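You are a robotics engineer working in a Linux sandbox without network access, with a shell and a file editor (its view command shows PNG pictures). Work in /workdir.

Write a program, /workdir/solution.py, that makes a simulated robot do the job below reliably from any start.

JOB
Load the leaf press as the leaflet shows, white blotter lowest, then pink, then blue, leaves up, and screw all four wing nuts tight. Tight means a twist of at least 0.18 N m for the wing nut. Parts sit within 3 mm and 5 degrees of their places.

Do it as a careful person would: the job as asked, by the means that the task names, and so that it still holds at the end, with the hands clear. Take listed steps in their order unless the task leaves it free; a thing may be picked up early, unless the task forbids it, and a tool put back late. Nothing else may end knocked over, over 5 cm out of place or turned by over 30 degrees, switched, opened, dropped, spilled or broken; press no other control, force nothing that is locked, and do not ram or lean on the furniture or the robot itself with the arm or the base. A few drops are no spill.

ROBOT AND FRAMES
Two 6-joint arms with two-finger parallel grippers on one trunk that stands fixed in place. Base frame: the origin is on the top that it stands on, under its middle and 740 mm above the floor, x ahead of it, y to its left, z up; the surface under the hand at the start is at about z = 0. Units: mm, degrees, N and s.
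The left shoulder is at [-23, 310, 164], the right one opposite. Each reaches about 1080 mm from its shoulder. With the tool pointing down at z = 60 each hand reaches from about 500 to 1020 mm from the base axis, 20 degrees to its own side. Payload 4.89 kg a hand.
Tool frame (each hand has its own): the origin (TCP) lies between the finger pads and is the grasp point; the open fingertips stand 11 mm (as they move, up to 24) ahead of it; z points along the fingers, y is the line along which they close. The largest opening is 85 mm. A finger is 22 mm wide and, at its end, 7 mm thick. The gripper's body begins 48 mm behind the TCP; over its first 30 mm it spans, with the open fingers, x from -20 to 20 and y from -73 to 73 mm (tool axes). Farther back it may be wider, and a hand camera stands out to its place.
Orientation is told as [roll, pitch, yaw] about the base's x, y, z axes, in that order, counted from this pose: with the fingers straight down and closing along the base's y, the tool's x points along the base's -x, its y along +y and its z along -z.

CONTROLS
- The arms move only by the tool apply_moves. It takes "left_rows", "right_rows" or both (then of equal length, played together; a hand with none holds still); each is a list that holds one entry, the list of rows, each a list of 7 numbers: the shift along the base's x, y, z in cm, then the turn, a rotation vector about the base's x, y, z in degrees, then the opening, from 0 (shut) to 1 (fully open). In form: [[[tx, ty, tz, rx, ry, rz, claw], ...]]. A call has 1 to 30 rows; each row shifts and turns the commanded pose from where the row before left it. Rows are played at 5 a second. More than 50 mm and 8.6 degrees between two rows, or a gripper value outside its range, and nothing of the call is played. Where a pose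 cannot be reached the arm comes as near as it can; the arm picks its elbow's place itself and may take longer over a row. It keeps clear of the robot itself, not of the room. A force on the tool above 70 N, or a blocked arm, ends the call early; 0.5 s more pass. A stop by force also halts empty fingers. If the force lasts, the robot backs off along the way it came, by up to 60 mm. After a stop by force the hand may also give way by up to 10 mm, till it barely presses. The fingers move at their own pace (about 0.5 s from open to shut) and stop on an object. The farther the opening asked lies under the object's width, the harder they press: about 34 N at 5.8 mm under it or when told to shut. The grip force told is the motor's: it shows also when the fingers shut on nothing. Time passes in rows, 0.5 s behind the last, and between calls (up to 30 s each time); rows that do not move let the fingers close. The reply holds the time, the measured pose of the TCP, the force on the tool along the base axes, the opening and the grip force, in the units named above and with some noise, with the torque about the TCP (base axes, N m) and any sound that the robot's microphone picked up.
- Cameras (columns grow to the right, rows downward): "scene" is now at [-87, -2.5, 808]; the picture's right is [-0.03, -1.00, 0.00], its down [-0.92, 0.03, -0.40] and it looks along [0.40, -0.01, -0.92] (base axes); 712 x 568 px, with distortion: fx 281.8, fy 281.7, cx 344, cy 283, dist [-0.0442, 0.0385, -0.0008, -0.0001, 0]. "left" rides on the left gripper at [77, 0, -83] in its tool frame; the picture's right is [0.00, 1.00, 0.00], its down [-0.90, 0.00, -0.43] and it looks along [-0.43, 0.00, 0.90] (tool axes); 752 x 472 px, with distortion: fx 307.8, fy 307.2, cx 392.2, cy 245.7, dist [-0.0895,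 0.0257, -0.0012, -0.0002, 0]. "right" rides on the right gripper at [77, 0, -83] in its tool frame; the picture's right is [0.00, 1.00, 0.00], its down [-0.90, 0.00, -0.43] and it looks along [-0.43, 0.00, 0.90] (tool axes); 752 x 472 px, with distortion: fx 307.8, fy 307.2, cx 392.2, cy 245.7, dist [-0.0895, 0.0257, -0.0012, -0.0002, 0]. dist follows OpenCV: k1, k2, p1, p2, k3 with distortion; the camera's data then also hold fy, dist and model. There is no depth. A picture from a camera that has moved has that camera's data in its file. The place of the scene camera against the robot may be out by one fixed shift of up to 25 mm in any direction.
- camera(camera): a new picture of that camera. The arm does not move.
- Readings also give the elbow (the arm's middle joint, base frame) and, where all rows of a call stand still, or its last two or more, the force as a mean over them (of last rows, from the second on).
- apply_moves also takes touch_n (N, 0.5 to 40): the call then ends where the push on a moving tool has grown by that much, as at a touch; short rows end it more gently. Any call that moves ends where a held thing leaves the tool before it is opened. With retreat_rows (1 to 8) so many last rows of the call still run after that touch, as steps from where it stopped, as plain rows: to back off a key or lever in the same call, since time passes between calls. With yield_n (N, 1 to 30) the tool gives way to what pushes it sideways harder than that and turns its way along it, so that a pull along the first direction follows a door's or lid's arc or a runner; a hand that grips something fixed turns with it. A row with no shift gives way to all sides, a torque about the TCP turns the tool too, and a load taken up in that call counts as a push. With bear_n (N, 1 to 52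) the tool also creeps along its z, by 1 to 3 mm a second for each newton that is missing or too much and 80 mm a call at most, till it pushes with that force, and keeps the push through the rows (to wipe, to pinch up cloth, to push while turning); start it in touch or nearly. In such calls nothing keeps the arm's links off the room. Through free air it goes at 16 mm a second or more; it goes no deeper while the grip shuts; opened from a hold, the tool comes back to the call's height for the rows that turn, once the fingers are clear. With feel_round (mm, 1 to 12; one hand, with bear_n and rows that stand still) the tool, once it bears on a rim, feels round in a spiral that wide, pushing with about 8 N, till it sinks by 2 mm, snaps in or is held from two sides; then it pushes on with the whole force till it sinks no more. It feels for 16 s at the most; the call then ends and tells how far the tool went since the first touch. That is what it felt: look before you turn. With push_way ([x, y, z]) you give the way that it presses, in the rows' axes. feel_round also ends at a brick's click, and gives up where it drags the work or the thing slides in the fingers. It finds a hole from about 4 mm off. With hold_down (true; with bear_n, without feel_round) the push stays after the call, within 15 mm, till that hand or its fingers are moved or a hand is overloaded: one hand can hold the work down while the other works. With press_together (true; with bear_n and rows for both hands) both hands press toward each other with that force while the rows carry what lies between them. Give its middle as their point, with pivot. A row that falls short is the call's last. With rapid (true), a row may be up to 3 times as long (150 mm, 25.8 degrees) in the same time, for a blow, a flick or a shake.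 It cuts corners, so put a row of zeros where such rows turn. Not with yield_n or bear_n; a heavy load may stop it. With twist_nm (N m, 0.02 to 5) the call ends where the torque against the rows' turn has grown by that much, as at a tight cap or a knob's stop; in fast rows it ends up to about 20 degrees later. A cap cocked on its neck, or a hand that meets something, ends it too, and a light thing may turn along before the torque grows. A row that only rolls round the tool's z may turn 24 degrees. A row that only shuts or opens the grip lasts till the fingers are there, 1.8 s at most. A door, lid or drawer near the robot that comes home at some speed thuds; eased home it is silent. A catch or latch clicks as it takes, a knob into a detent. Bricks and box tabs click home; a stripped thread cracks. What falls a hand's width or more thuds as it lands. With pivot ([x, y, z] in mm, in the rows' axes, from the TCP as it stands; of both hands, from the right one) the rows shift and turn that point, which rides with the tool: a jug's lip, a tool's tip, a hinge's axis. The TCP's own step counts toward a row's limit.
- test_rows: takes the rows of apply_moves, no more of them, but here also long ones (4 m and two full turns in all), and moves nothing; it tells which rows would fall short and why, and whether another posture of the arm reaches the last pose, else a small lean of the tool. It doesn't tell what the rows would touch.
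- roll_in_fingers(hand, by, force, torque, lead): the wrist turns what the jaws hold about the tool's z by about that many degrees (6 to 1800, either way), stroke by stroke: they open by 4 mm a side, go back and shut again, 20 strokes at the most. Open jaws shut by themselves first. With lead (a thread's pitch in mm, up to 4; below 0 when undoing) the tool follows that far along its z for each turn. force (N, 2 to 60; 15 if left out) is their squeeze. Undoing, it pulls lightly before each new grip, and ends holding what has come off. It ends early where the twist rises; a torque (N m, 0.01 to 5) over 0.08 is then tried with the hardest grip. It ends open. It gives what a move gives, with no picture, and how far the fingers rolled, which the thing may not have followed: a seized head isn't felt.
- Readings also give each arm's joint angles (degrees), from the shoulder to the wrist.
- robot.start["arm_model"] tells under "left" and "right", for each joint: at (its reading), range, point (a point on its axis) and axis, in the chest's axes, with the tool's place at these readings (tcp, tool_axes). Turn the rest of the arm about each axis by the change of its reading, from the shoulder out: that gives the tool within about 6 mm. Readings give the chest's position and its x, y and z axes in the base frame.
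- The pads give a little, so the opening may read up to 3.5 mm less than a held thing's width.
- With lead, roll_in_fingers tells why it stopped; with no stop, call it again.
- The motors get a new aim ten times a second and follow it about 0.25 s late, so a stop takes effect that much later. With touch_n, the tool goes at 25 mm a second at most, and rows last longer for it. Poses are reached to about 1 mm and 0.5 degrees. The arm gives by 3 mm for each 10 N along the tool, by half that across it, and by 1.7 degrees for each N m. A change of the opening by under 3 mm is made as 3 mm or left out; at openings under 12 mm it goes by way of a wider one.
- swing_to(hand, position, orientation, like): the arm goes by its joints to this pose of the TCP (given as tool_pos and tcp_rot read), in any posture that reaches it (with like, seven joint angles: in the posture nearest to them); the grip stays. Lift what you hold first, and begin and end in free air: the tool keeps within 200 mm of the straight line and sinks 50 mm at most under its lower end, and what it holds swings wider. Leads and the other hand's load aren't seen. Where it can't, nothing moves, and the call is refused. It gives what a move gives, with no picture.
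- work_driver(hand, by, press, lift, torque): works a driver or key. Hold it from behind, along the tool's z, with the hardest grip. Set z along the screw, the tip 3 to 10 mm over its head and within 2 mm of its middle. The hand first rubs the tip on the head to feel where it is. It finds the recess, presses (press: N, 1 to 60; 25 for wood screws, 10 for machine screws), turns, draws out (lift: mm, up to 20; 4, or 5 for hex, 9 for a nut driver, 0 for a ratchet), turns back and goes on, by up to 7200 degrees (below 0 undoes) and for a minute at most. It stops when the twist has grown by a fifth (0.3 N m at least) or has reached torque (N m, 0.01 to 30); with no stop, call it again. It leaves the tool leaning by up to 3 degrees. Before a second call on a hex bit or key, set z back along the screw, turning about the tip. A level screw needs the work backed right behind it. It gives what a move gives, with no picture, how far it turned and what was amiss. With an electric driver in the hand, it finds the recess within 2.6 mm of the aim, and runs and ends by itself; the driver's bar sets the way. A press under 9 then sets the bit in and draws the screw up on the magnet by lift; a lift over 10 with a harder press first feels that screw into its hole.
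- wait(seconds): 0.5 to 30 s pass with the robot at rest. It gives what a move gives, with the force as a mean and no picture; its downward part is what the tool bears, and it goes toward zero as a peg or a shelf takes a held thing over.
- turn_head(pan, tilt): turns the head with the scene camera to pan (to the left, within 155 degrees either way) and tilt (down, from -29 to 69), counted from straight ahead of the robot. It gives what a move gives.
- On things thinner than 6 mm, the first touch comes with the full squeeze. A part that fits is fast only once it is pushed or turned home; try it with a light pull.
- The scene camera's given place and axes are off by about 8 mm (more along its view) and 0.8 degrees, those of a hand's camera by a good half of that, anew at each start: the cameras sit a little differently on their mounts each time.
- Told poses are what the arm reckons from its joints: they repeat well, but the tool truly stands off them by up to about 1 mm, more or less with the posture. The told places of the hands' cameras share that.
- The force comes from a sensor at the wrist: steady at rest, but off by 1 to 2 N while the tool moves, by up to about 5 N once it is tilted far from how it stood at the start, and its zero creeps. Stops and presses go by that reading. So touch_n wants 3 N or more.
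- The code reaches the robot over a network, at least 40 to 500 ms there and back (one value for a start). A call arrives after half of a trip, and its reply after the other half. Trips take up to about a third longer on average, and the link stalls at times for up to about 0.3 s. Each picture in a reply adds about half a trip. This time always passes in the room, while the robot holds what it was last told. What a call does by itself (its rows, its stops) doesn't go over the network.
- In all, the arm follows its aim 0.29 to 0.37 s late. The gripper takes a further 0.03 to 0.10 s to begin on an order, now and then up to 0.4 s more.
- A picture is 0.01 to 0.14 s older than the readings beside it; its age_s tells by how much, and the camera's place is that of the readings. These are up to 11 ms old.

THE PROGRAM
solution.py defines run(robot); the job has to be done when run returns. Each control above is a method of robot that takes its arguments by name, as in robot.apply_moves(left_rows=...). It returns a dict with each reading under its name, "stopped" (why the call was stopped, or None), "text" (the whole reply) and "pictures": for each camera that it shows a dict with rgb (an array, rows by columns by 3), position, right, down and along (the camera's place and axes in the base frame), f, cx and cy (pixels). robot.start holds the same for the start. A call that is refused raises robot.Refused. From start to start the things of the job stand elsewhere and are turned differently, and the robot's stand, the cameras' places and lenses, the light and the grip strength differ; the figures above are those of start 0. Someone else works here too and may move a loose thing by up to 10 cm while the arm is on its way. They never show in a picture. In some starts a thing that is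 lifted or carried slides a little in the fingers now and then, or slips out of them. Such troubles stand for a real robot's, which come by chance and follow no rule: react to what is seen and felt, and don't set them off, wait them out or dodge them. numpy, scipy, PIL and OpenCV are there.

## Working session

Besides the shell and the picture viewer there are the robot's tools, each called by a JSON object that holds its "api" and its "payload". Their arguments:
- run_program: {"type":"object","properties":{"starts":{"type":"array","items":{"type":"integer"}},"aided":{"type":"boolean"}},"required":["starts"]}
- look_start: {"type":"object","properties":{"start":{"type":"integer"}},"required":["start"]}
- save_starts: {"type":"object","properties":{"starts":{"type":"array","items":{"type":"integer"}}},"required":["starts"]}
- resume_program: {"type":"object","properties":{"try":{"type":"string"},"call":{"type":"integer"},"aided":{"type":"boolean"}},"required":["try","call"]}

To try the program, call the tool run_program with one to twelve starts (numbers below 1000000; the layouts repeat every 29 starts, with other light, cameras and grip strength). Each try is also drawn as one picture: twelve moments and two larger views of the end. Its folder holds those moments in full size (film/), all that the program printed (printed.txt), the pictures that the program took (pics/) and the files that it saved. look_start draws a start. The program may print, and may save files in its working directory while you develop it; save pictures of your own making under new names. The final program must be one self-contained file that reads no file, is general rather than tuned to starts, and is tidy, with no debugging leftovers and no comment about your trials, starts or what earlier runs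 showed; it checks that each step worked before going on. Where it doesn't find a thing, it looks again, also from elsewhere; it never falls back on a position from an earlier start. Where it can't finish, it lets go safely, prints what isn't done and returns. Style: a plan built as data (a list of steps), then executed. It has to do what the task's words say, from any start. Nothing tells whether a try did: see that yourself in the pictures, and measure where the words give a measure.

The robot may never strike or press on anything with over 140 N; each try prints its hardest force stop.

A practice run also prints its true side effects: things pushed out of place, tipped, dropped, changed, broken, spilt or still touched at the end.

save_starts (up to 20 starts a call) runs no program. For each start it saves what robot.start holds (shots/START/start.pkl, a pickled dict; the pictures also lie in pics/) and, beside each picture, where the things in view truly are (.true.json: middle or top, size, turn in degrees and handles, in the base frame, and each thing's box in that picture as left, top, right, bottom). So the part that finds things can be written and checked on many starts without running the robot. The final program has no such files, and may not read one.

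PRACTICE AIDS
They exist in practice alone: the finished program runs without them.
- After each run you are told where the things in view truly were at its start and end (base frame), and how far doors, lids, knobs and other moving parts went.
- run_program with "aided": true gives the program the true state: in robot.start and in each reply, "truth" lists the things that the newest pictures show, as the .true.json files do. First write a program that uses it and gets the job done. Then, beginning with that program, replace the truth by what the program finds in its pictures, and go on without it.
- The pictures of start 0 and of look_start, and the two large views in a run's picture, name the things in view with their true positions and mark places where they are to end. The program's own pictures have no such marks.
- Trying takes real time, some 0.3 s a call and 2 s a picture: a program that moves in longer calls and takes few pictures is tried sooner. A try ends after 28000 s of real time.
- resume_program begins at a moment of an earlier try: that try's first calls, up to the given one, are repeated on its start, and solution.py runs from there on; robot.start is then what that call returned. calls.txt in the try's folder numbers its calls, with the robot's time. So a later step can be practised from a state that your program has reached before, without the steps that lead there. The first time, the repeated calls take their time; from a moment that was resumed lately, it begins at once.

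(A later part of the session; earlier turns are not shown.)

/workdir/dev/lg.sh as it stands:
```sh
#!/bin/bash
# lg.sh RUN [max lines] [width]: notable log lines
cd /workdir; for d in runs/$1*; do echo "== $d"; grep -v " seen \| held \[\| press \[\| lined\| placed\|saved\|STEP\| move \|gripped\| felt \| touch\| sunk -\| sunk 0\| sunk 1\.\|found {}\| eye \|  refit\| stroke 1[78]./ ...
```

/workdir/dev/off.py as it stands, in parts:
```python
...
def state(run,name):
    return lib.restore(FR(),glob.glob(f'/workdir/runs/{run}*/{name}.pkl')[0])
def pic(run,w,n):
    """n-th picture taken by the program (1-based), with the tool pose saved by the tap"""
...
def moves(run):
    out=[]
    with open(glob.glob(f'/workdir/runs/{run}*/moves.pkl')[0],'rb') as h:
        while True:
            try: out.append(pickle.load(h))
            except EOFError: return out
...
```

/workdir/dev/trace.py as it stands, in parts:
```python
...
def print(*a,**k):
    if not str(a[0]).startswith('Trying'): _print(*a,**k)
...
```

```bash
cd /workdir; sed -i 's/|  refit\\|/| refit\\| weak\\|/' dev/lg.sh; cat dev/lg.sh | tail -1 | cut -c1-330; awk '$1>=1255' runs/058_start39/log.txt | grep "stroke\|stopped\|STEP\|TROU\|press" | cut -c1-120; echo; awk '$1>=1400' runs/058_start13/log.txt | grep "stroke\|stopped\|STEP\|TROU" | cut -c1-120
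```

```text
cd /workdir; for d in runs/$1*; do echo "== $d"; grep -v " seen \| held \[\| press \[\| lined\| placed\|saved\|STEP\| move \|gripped\| felt \| touch\| sunk -\| sunk 0\| sunk 1\.\|found {}\| eye \| refit\| weak\| stroke 1[78]./180\| nut [0-9]\|torque grew\|rows that" $d/log.txt | cut -c1-${3:-170} | head -${2:-60}; grep "saved s"
1255 p191 stopped: stopped in row 5 (left hand): the torque grew by the amount asked; the commanded pose is now the meas
1255 p191 stroke 50/180 tip 69.7 3.2 [-0.6 0.1 0.6] -0.15 True 
1257 p191 STEP 22 tighten: wing nut at (50.0, 33.0), 63 mm up
1260 p192 press [241.6 -15.9 7.8] yaw 92.9 tilt 0.0 q 0.98 s 0.34 c 1.00
1265 p192 stopped: stopped in row 19 (left hand): the torque grew by the amount asked; the commanded pose is now the mea
1265 p192 stroke 50/84 tip 65.8 4.7 [-1.3 0.2 2.4] 0.13 True 
1270 p193 press [241.9 -16.3 7.3] yaw 92.8 tilt 0.0 q 1.00 s 0.21 c 1.00
1273 p193 stopped: stopped in row 3 (left hand): the force on the tool passed its limit at 70 N (the readings are from a
1274 p193 stopped: stopped in row 4 (left hand): the torque grew by the amount asked; the commanded pose is now the meas
1274 p193 stroke 8/84 tip 66.0 5.8 [-0.3 0.1 1.8] 0.2 True 
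1276 p193 STEP 23 tighten: wing nut at (-50.0, -33.0), 63 mm up
1279 p194 press [242.7 -15.7 7.4] yaw 92.5 tilt 0.0 q 1.00 s 0.33 c 0.93
1283 p194 stopped: stopped in row 19 (left hand): the torque grew by the amount asked; the commanded pose is now the mea
1283 p194 stroke 53/84 tip 65.8 5.0 [-0.4 -0.3 1.4] 0.14 True 
1285 p195 press [243.2 -15.7 7.4] yaw 92.2 tilt 0.0 q 1.00 s 0.17 c 0.93
1290 p195 stopped: stopped in row 12 (left hand): the torque grew by the amount asked; the commanded pose is now the mea
1290 p195 stroke 33/84 tip 65.8 5.8 [-1.6 0.1 1.4] 0.18 True 
1294 p196 press [244.3 -17. 7.4] yaw 91.6 tilt 0.0 q 1.00 s 0.34 c 0.88
1299 p196 stopped: stopped in row 4 (left hand): the torque grew by the amount asked; the commanded pose is now the meas
1299 p196 stroke 7/84 tip 65.7 5.8 [-1.3 -0.3 0.6] 0.2 True 
1301 p196 STEP 24 tighten: wing nut at (50.0, -33.0), 63 mm up
1304 p197 press [245.3 -16.9 7.4] yaw 91.7 tilt 0.0 q 1.00 s 0.33 c 0.98
1309 p197 stroke 83/84 tip 65.6 5.8 [-6.1 -0.1 29.] 0.2 False 
1314 p198 press [245.9 -16.2 7.2] yaw 90.5 tilt 0.0 q 1.00 s 0.18 c 0.93
1318 p198 stopped: stopped in row 7 (left hand): the torque grew by the amount asked; the commanded pose is now the meas
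1318 p198 stroke 13/84 tip 66.2 5.0 [-0.1 -0.7 1.2] 0.15 True 
1320 p198 STEP 25 tighten: wing nut at (-50.0, 33.0), 63 mm up
1323 p199 press [246.7 -16.4 7.7] yaw 90.5 tilt 0.0 q 1.00 s 0.31 c 0.99
1327 p199 stopped: stopped in row 24 (left hand): the torque grew by the amount asked; the commanded pose is now the mea
1327 p199 stroke 65/84 tip 66.0 4.3 [-1.4 0.7 2.1] 0.17 True 
1332 p200 press [247.2 -16.7 7.8] yaw 90.6 tilt 0.0 q 1.00 s 0.24 c 1.00
1337 p200 stopped: stopped in row 4 (left hand): the torque grew by the amount asked; the commanded pose is now the meas
1337 p200 stroke 8/84 tip 65.3 5.8 [-0.9 0.1 1.] 0.17 True 

1407 p226 stroke 180/180 tip 71.5 2.8 [-2.9 0.3 9.5] -0.02 False 
1413 p226 stroke 180/180 tip 70.8 2.8 [-4. 1.5 12.] -0.01 False 
1423 p227 stroke 180/180 tip 71.0 2.8 [1. 2. 8.8] -0.02 False 
1430 p227 stroke 180/180 tip 71.0 2.8 [-5.9 -1.5 10.9] -0.02 False 
1439 p227 stroke 180/180 tip 70.4 2.8 [-5.3 -3.8 9.] 0.0 False 
1446 p227 stroke 180/180 tip 69.6 2.8 [0.2 1.9 9.] 0.01 False 
1456 p228 stopped: stopped in row 3 (left hand): the torque grew by the amount asked; the commanded pose is now the meas
1456 p228 stroke 32/180 tip 70.2 3.2 [-1.4 -0.8 1.5] -0.14 True 
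1458 p228 STEP 22 tighten: wing nut at (50.0, 33.0), 63 mm up
1466 p229 stopped: stopped in row 21 (left hand): the torque grew by the amount asked; the commanded pose is now the mea
1466 p229 stroke 58/84 tip 67.0 3.2 [-0.3 -1.8 1.1] 0.02 True 
1474 p230 stopped: stopped in row 3 (left hand): the torque grew by the amount asked; the commanded pose is now the meas
1474 p230 stroke 5/84 tip 67.8 2.8 [-2.2 -1.7 1.5] -0.05 True 
1476 p230 STEP 23 tighten: wing nut at (-50.0, -33.0), 63 mm up
1483 p231 stopped: stopped in row 21 (left hand): the torque grew by the amount asked; the commanded pose is now the mea
1483 p231 stroke 58/84 tip 67.4 2.8 [-0.3 0.2 1.] -0.13 True 
1491 p232 stopped: stopped in row 3 (left hand): the torque grew by the amount asked; the commanded pose is now the meas
1491 p232 stroke 3/84 tip 67.8 2.8 [-1. -0.2 2.] -0.12 True 
1493 p232 STEP 24 tighten: wing nut at (50.0, -33.0), 63 mm up
1502 p233 stopped: stopped in row 27 (left hand): the torque grew by the amount asked; the commanded pose is now the mea
1502 p233 stroke 72/84 tip 67.1 3.2 [-0.6 -1.2 2.8] -0.1 True 
1513 p234 stopped: stopped in row 3 (left hand): the torque grew by the amount asked; the commanded pose is now the meas
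1513 p234 stroke 4/84 tip 68.6 2.8 [-1.2 -1.1 1.5] 0.0 True 
1515 p234 STEP 25 tighten: wing nut at (-50.0, 33.0), 63 mm up
1524 p235 stopped: stopped in row 22 (left hand): the torque grew by the amount asked; the commanded pose is now the mea
1524 p235 stroke 63/84 tip 67.5 2.8 [0.1 -0.9 1.6] -0.08 True 
1532 p236 stopped: stopped in row 3 (left hand): the torque grew by the amount asked; the commanded pose is now the meas
1532 p236 stroke 4/84 tip 67.5 3.2 [-2.1 0.7 4.3] -0.1 True 
```

```bash
cd /workdir; awk '$1>=60&&$1<=300' runs/058_start13/log.txt | grep -v "refit" | cut -c1-120 | head -48;  awk '$1>=250&&$1<=296' runs/058_start13/log.txt | grep -v "refit" | cut -c1-120
```

```text
61 p16 touch [0.1 0.1 5.3] [-0.4 -0.3 1.7]
61 p16 felt 13.604891512407775 [-0.4 -0.3 1.7] 12.5
62 p16 eye right [-1.8 3. -4.9] [0. 0.2 -0.6] [289.9 204.2 6.6] yaw 125.3 tilt 0.1
88 p22 touch [0.2 0.2 5.5] [-0.5 0. 1.1]
88 p22 felt 14.104891512407775 [-0.5 0. 1.1] 12.5
89 p22 eye left [3. -0.1 -12.1] [-0.1 -0.5 0.1] [291. 204.1 7.1] yaw 125.2 tilt 0.1
90 p22 164s saved s2
90 p22 STEP 2 find parts
90 p22 found {}
91 p22 194s saved s3
91 p22 STEP 3 place: end stop at (86.0, 0.0), 3 mm up
91 p22 move [240.5 440.5 29.] yaw -1.4 tilt 0.2 left -10 False 0 0
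96 p23 seen 1 [240.3 439.1 28.] yaw -3.4 tilt 0.8 q 1.00 s 1.00 c 0.95
99 p24 seen 2 [241. 439.4 29.1] yaw -4.3 tilt 2.1 q 0.81 s 1.00 c 0.94
104 p24 gripped 8.0 36.4 [-0.2 0. 0.3] [-0.3 0.2 0.] False
108 p25 press [291. 203.8 7.4] yaw 125.2 tilt 0.1 q 0.99 s 0.65 c 0.93
108 p25 held [-0.3 0.2 -0. -0. 1.1 0.] 0.99 [0. 0.2 -0.4 -0. 1.4 0.] 0.99
111 p26 held [0.3 -0.3 -0.1 0. -0.6 0.] 0.93 [1.5 -0.3 -1.3 0. 0.1 0.] 0.92
111 p26 press [290.9 203.9 7.5] yaw 125.2 tilt 0.1 q 0.86 s 0.65 c 0.88
111 p26 lined [0.1 0.1 0.4] [0. -0. -0.2]
113 p26 touch [0.5 0.6 2.] [-0.4 1.5 1.5]
113 p26 sunk 9.5 drop 0.0
117 p27 press [291.1 204. 7.] yaw 125.3 tilt 0.1 q 0.99 s 0.65 c 0.94
117 p27 held [-1.3 -0.2 -0.2 -0. -1.1 0.] 0.99 [1.1 -0.3 -2.7 0. 0.5 0.] 0.98
120 p28 held [0.3 0.3 -0. 0.1 -0.4 0.] 0.66 [1.1 0.2 -0.8 0.1 0. 0.] 0.63
120 p28 press [291. 204.1 7.2] yaw 125.2 tilt 0.1 q 0.92 s 0.65 c 0.89
121 p28 lined [0.3 -0.1 -0.5] [-0.5 -0.2 0.3]
123 p28 touch [0.2 -0.3 3.2] [-1.1 0.6 0.5]
123 p28 sunk 10.7 drop 0.0
127 p29 press [291.1 204.1 7.3] yaw 125.2 tilt 0.1 q 1.00 s 0.65 c 0.93
127 p29 held [0.3 -0.1 -0. -0. 0.2 0.] 1.00 [0.9 -0.2 -0.8 -0. 0.6 0.] 0.99
130 p30 held [-0. 0. -0.1 -0.1 -0.6 0.] 0.88 [1.3 -0.1 -1.4 -0.1 0.2 0.] 0.89
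130 p30 press [291. 204.1 7.5] yaw 125.2 tilt 0.1 q 0.93 s 0.65 c 0.88
134 p30 lined [0.5 -0. 0.1] [0.1 0.5 0.2]
136 p30 touch [-0.2 -0.4 4.1] [-0.4 0.9 0.9]
136 p30 sunk 11.6 drop 0.0
140 p31 press [291. 204.2 7.2] yaw 125.2 tilt 0.1 q 1.00 s 0.64 c 0.91
140 p31 held [0.4 0.2 -0.1 -0. 0.1 0.] 1.00 [1.2 0.2 -0.9 -0. 0.6 0.] 0.99
143 p32 held [0.2 0.1 -0. 0.1 -0.5 0.] 0.63 [0.9 0. -0.8 0.1 0. 0.] 0.63
143 p32 press [291. 204.2 7.3] yaw 125.2 tilt 0.1 q 0.95 s 0.64 c 0.91
144 p32 lined [0. 0.3 0.3] [-0.5 0.4 -0.2]
146 p32 touch [0.3 -0.2 3.2] [0.4 0.9 0.8]
146 p32 sunk 10.7 drop 0.0
150 p33 press [291.1 203.9 7.5] yaw 125.3 tilt 0.1 q 1.00 s 0.65 c 0.91
150 p33 held [-0.1 0.1 -0.1 -0. 0. 0.] 1.00 [0.9 0. -1.2 -0. 0.7 0.] 0.99
153 p34 held [0.1 0.2 -0.1 0. -0.1 0.] 0.73 [1. 0.1 -0.9 0. 0.3 0.] 0.83
153 p34 press [291. 203.9 7.5] yaw 125.2 tilt 0.1 q 0.92 s 0.65 c 0.89
154 p34 lined [0. -0.3 -0.] [-0.1 -0.6 -0.3]
250 p52 touch [0.9 -0.5 2.2] [-1. 0.8 0.7]
250 p52 sunk 9.7 drop 0.0
251 p52 TROUBLE the end stop does not go in
259 p53 held [-0.5 -0. -0.1 -0.1 -0.7 0.] 0.68 [0.7 0. -1.3 -0. 0.1 0.] 0.68
262 p53 touch [-0.1 0.8 2.7] [0. -0.1 1.7]
264 p53 move [339.9 348.1 22.] yaw -0.0 tilt 0.0 left 10 False 0 0
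269 p54 seen 1 [340.4 348.3 22.] yaw -0.5 tilt 0.7 q 1.00 s 1.00 c 0.92
272 p55 seen 2 [340.4 348.5 22.] yaw -1.9 tilt 0.7 q 0.73 s 1.00 c 0.92
277 p55 gripped 8.0 36.2 [-0.5 -0.2 0.9] [0.3 -0.4 -0.8] False
281 p56 press [290.7 204.1 7.3] yaw 125.4 tilt 0.0 q 0.98 s 0.52 c 0.99
281 p56 held [0.9 0.1 0. 0.1 -0.4 -0.] 0.99 [0.9 0. 0.1 0.1 -0.4 -0.] 0.99
284 p57 held [-0.2 0. 0. 0. 0.5 -0.] 1.00 [-0.4 0.1 0.5 0. 0.4 -0.] 0.99
284 p57 press [290.5 204. 7.3] yaw 125.4 tilt 0.2 q 0.96 s 0.52 c 0.97
285 p57 lined [0. -0.2 -0.1] [-0.1 0.5 0.3]
288 p57 touch [0.3 0.1 2.7] [-0.5 0.8 0.7]
288 p57 sunk -0.3 drop 0.0
292 p58 placed [86.5 0.1 23.8] yaw 120.0 tilt 0.6 q 1.00 s 1.00 c 0.98
293 p58 430s saved s4
293 p58 STEP 4 place: end stop at (-86.0, 0.0), 3 mm up
293 p58 move [286.3 461.4 28.] yaw 0.2 tilt 0.4 left -10 False 0 0
```

```bash
cd /workdir; cat > /tmp/a.py <<'E'
from off import *
M=moves('058_start13')
for i,(n,k,poses,out) in enumerate(M):
    if 'touch_n' in k and 99<n<292 and (out['stopped'] or n<104 or 272<n<277):
        nm='right' if 'right_rows' in k else 'left'
        print(n,len(k[nm+'_rows'][0]),poses[nm=='right'][:3,3].round(1),np.round(out[nm+'_tool_pos'],1),np.round(out[nm+'_tcp_rot'],1),np.round(out[nm+'_wrist_force'],1),(out['stopped'] or '')[:18])
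w=state('058_start13','s3')
ims=[cv2.resize(cv2.imread(pic('058_start13',w,k).file)[200:420,250:530],None,fx=2,fy=2,interpolation=cv2.INTER_CUBIC) for k in (24,26,28,55,57,58)]
cv2.imwrite('/tmp/v.png',np.vstack([np.hstack(ims[:3]),np.hstack(ims[3:])]))
E
dev/py /tmp/a.py
```

```text
103 8 [244.8 440.3  87.8] [244.2 439.8  60.1] [ -0.2 -10.  175.7] [-0.1  0.   0.4] 
113 14 [242.  271.3  71.8] [242.5 271.9  66.1] [ 0.  -9.7 94.9] [-0.4  1.5  1.5] stopped in row 12 
123 15 [241.6 273.9  70.5] [241.8 273.6  65.8] [-0.1 -8.1 95.4] [-1.1  0.6  0.5] stopped in row 9 (
136 13 [243.4 273.1  69.7] [243.2 272.7  66.7] [ 0.6 -8.9 95.2] [-0.4  0.9  0.9] stopped in row 9 (
146 14 [241.  273.5  70.7] [241.3 273.3  66.3] [ 0.5 -8.5 94.7] [0.4 0.9 0.8] stopped in row 12 
156 14 [241.5 273.1  70.5] [241.7 273.   66.3] [-0.5 -8.7 94.8] [-1.   0.8  1.8] stopped in row 11 
166 14 [240.8 272.8  70.5] [240.8 273.   66. ] [-0.4 -8.2 95.1] [-1.1  0.9  0.8] stopped in row 12 
175 14 [240.6 274.1  69.9] [241.1 273.8  65.9] [ 0.  -8.3 95.1] [-0.6  0.6  0.6] stopped in row 10 
185 14 [241.2 272.   69.9] [241.5 272.2  66.2] [-0.2 -9.2 95. ] [-0.6  0.8  1.3] stopped in row 10 
196 13 [241.7 273.7  68.2] [241.9 273.7  66.2] [ 0.7 -8.9 95. ] [-0.4  0.4  0.7] stopped in row 7 (
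206 14 [240.8 271.3  70.3] [241.  270.9  67.1] [-0.7 -8.7 95.1] [-0.7  0.7  0.9] stopped in row 9 (
219 15 [243.3 273.3  71.9] [243.5 273.1  67.2] [-0.1 -8.5 95. ] [-0.7  0.3  0.8] stopped in row 9 (
229 15 [239.5 271.9  71.6] [239.6 271.8  67.2] [ 0.1 -8.7 94.8] [-0.5  0.2  1.5] stopped in row 9 (
239 14 [242.7 270.3  71.4] [242.6 270.5  67.3] [-0.5 -9.9 94.9] [-0.7  0.7  1.5] stopped in row 10 
250 15 [239.2 272.5  71.7] [240.1 272.   66. ] [ -0.2 -10.   94.7] [-1.   0.8  0.7] stopped in row 13 
262 15 [342.5 348.1  66.1] [342.4 348.9  53.2] [ -0.2  -9.1 179.3] [ 0.  -0.1  1.7] stopped in row 14 
276 9 [343.  348.1  82.5] [343.9 348.6  53. ] [0.3 9.8 6. ] [-0.7 -0.6  0.8] 
288 11 [239.6 271.3  63.5] [239.9 271.4  55.2] [  -0.6   10.2 -106.6] [-0.5  0.8  0.7] stopped in row 9 (
```

View /tmp/v.png

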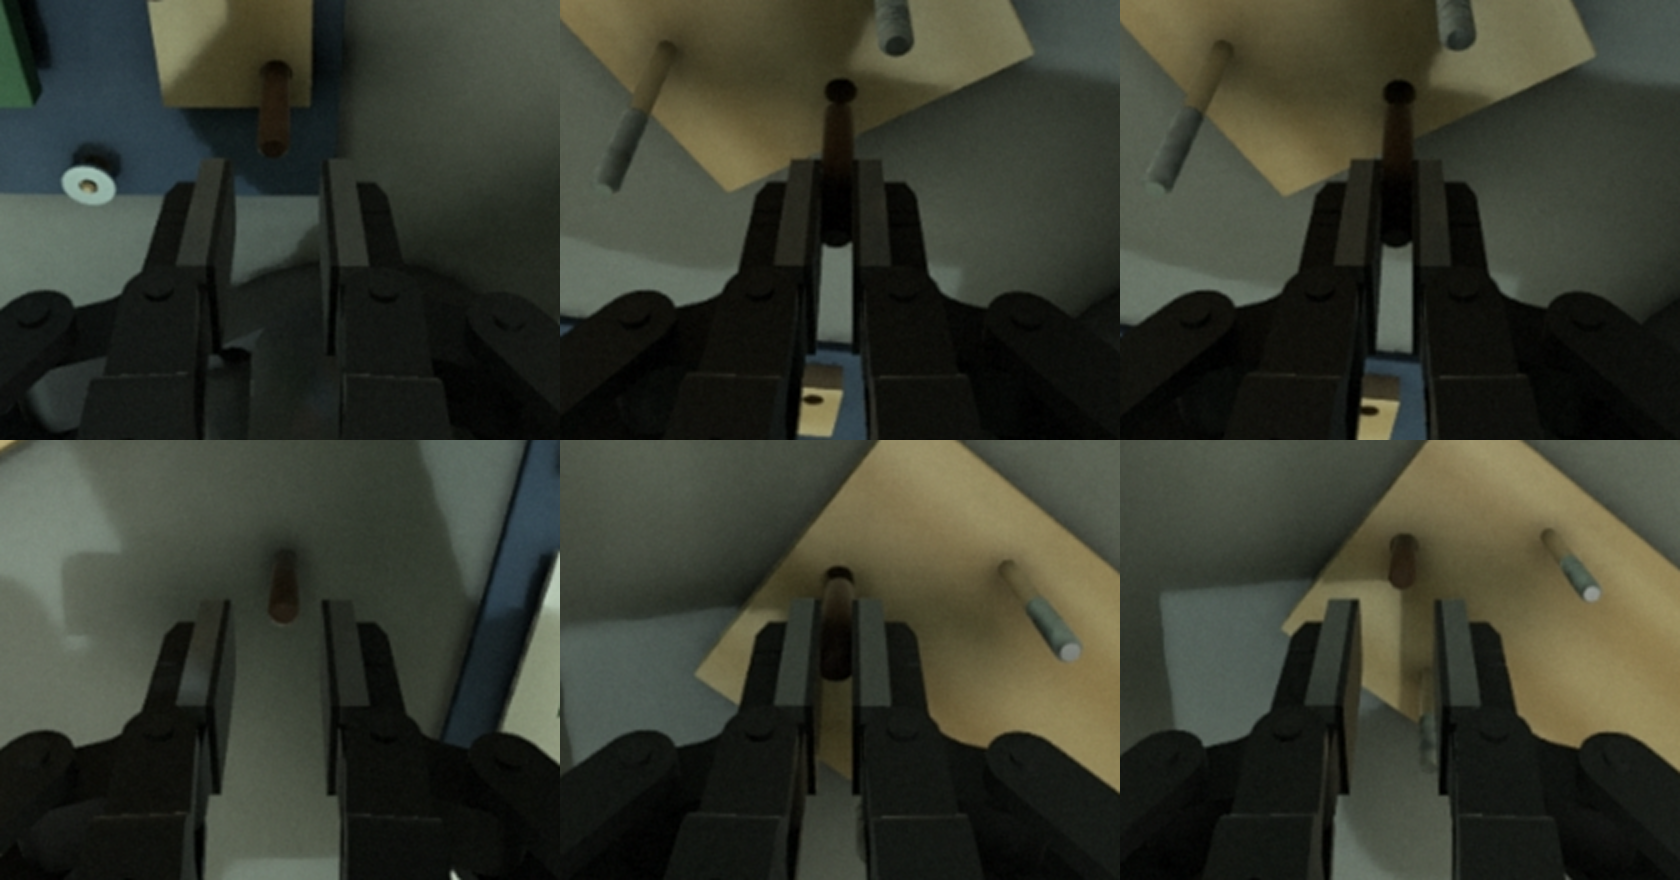

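```bash
cd /workdir; wc -l src/*; cat src/80_plan*
```

```text
   111 src/00_head.py
   199 src/10_arm.py
   244 src/20_motion.py
   220 src/30_parts.py
   386 src/40_vision.py
   154 src/50_bench.py
   236 src/55_planner.py
   279 src/60_looking.py
   468 src/70_skills.py
    54 src/80_plan.py
  2351 total

# -------------------------------------------------------------------------------------- plan

@dataclass(frozen=True)
class Step:
    """One thing to do: a skill and, for a part, its kind and its seat in the press's frame."""
    skill: callable
    kind: Kind = None
    place: tuple = (0.0, 0.0)
    height: float = 0.0
    yaw: float = 0.0

    def __str__(self):
        verb = self.skill.__name__.replace("_", " ")
        return verb if self.kind is None else f"{verb}: {self.kind.name} at {self.place}, {self.height} mm up"

    def __call__(self, worker):
        self.skill(worker, *([self] if self.kind else []))

    def seats(self):
        turns = range(0, 360, 30) if self.kind.round or self.kind is NUT else (0, 180)
        return [flat(*self.place, self.height, self.yaw + more) for more in turns]

    def is_built(self, bench):
        return any(part.kind is self.kind and np.allclose(part.pose[:2, 3], self.place)
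                   and part.pose[2, 3] > self.height - (99 if self.kind is NUT else 1) for part in bench.built)


PLAN = [
    Step(Worker.find_press),
    Step(Worker.calibrate_cameras),
    Step(Worker.find_parts),
    *(Step(Worker.place, STOP, hole, 3) for hole in STOP_HOLES),
    Step(Worker.place, WHITE_BLOTTER, height=14),
    Step(Worker.place, CARD, height=17),
    Step(Worker.place, PINK_BLOTTER, height=21),
    Step(Worker.place, CARD, height=24),
    Step(Worker.place, BLUE_BLOTTER, height=28),
    Step(Worker.place, CARD, height=31),
    Step(Worker.place, PLATE, height=35),
    *(Step(Worker.place, BATTEN, (x, 0.0), 44, yaw=90) for x in (50.0, -50.0)),
    *(Step(Worker.place, WASHER, stud, 56) for stud in STUDS),
    *(Step(Worker.run_down, NUT, stud, 63) for stud in STUDS),
    *(Step(Worker.tighten, NUT, stud, 63) for stud in STUDS),
]


def run(robot):
    wanted = Counter(step.kind for step in PLAN if step.kind and step.skill is not Worker.tighten)
    worker = Worker(robot, wanted)
    left = list(itertools.dropwhile(worker.persist, PLAN))
    worker.persist(Worker.recover)
    worker.persist(Worker.withdraw)
    print("Not done:", *left, sep="\n  ") if left else print("The press is loaded and its wing nuts are tight.")
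```

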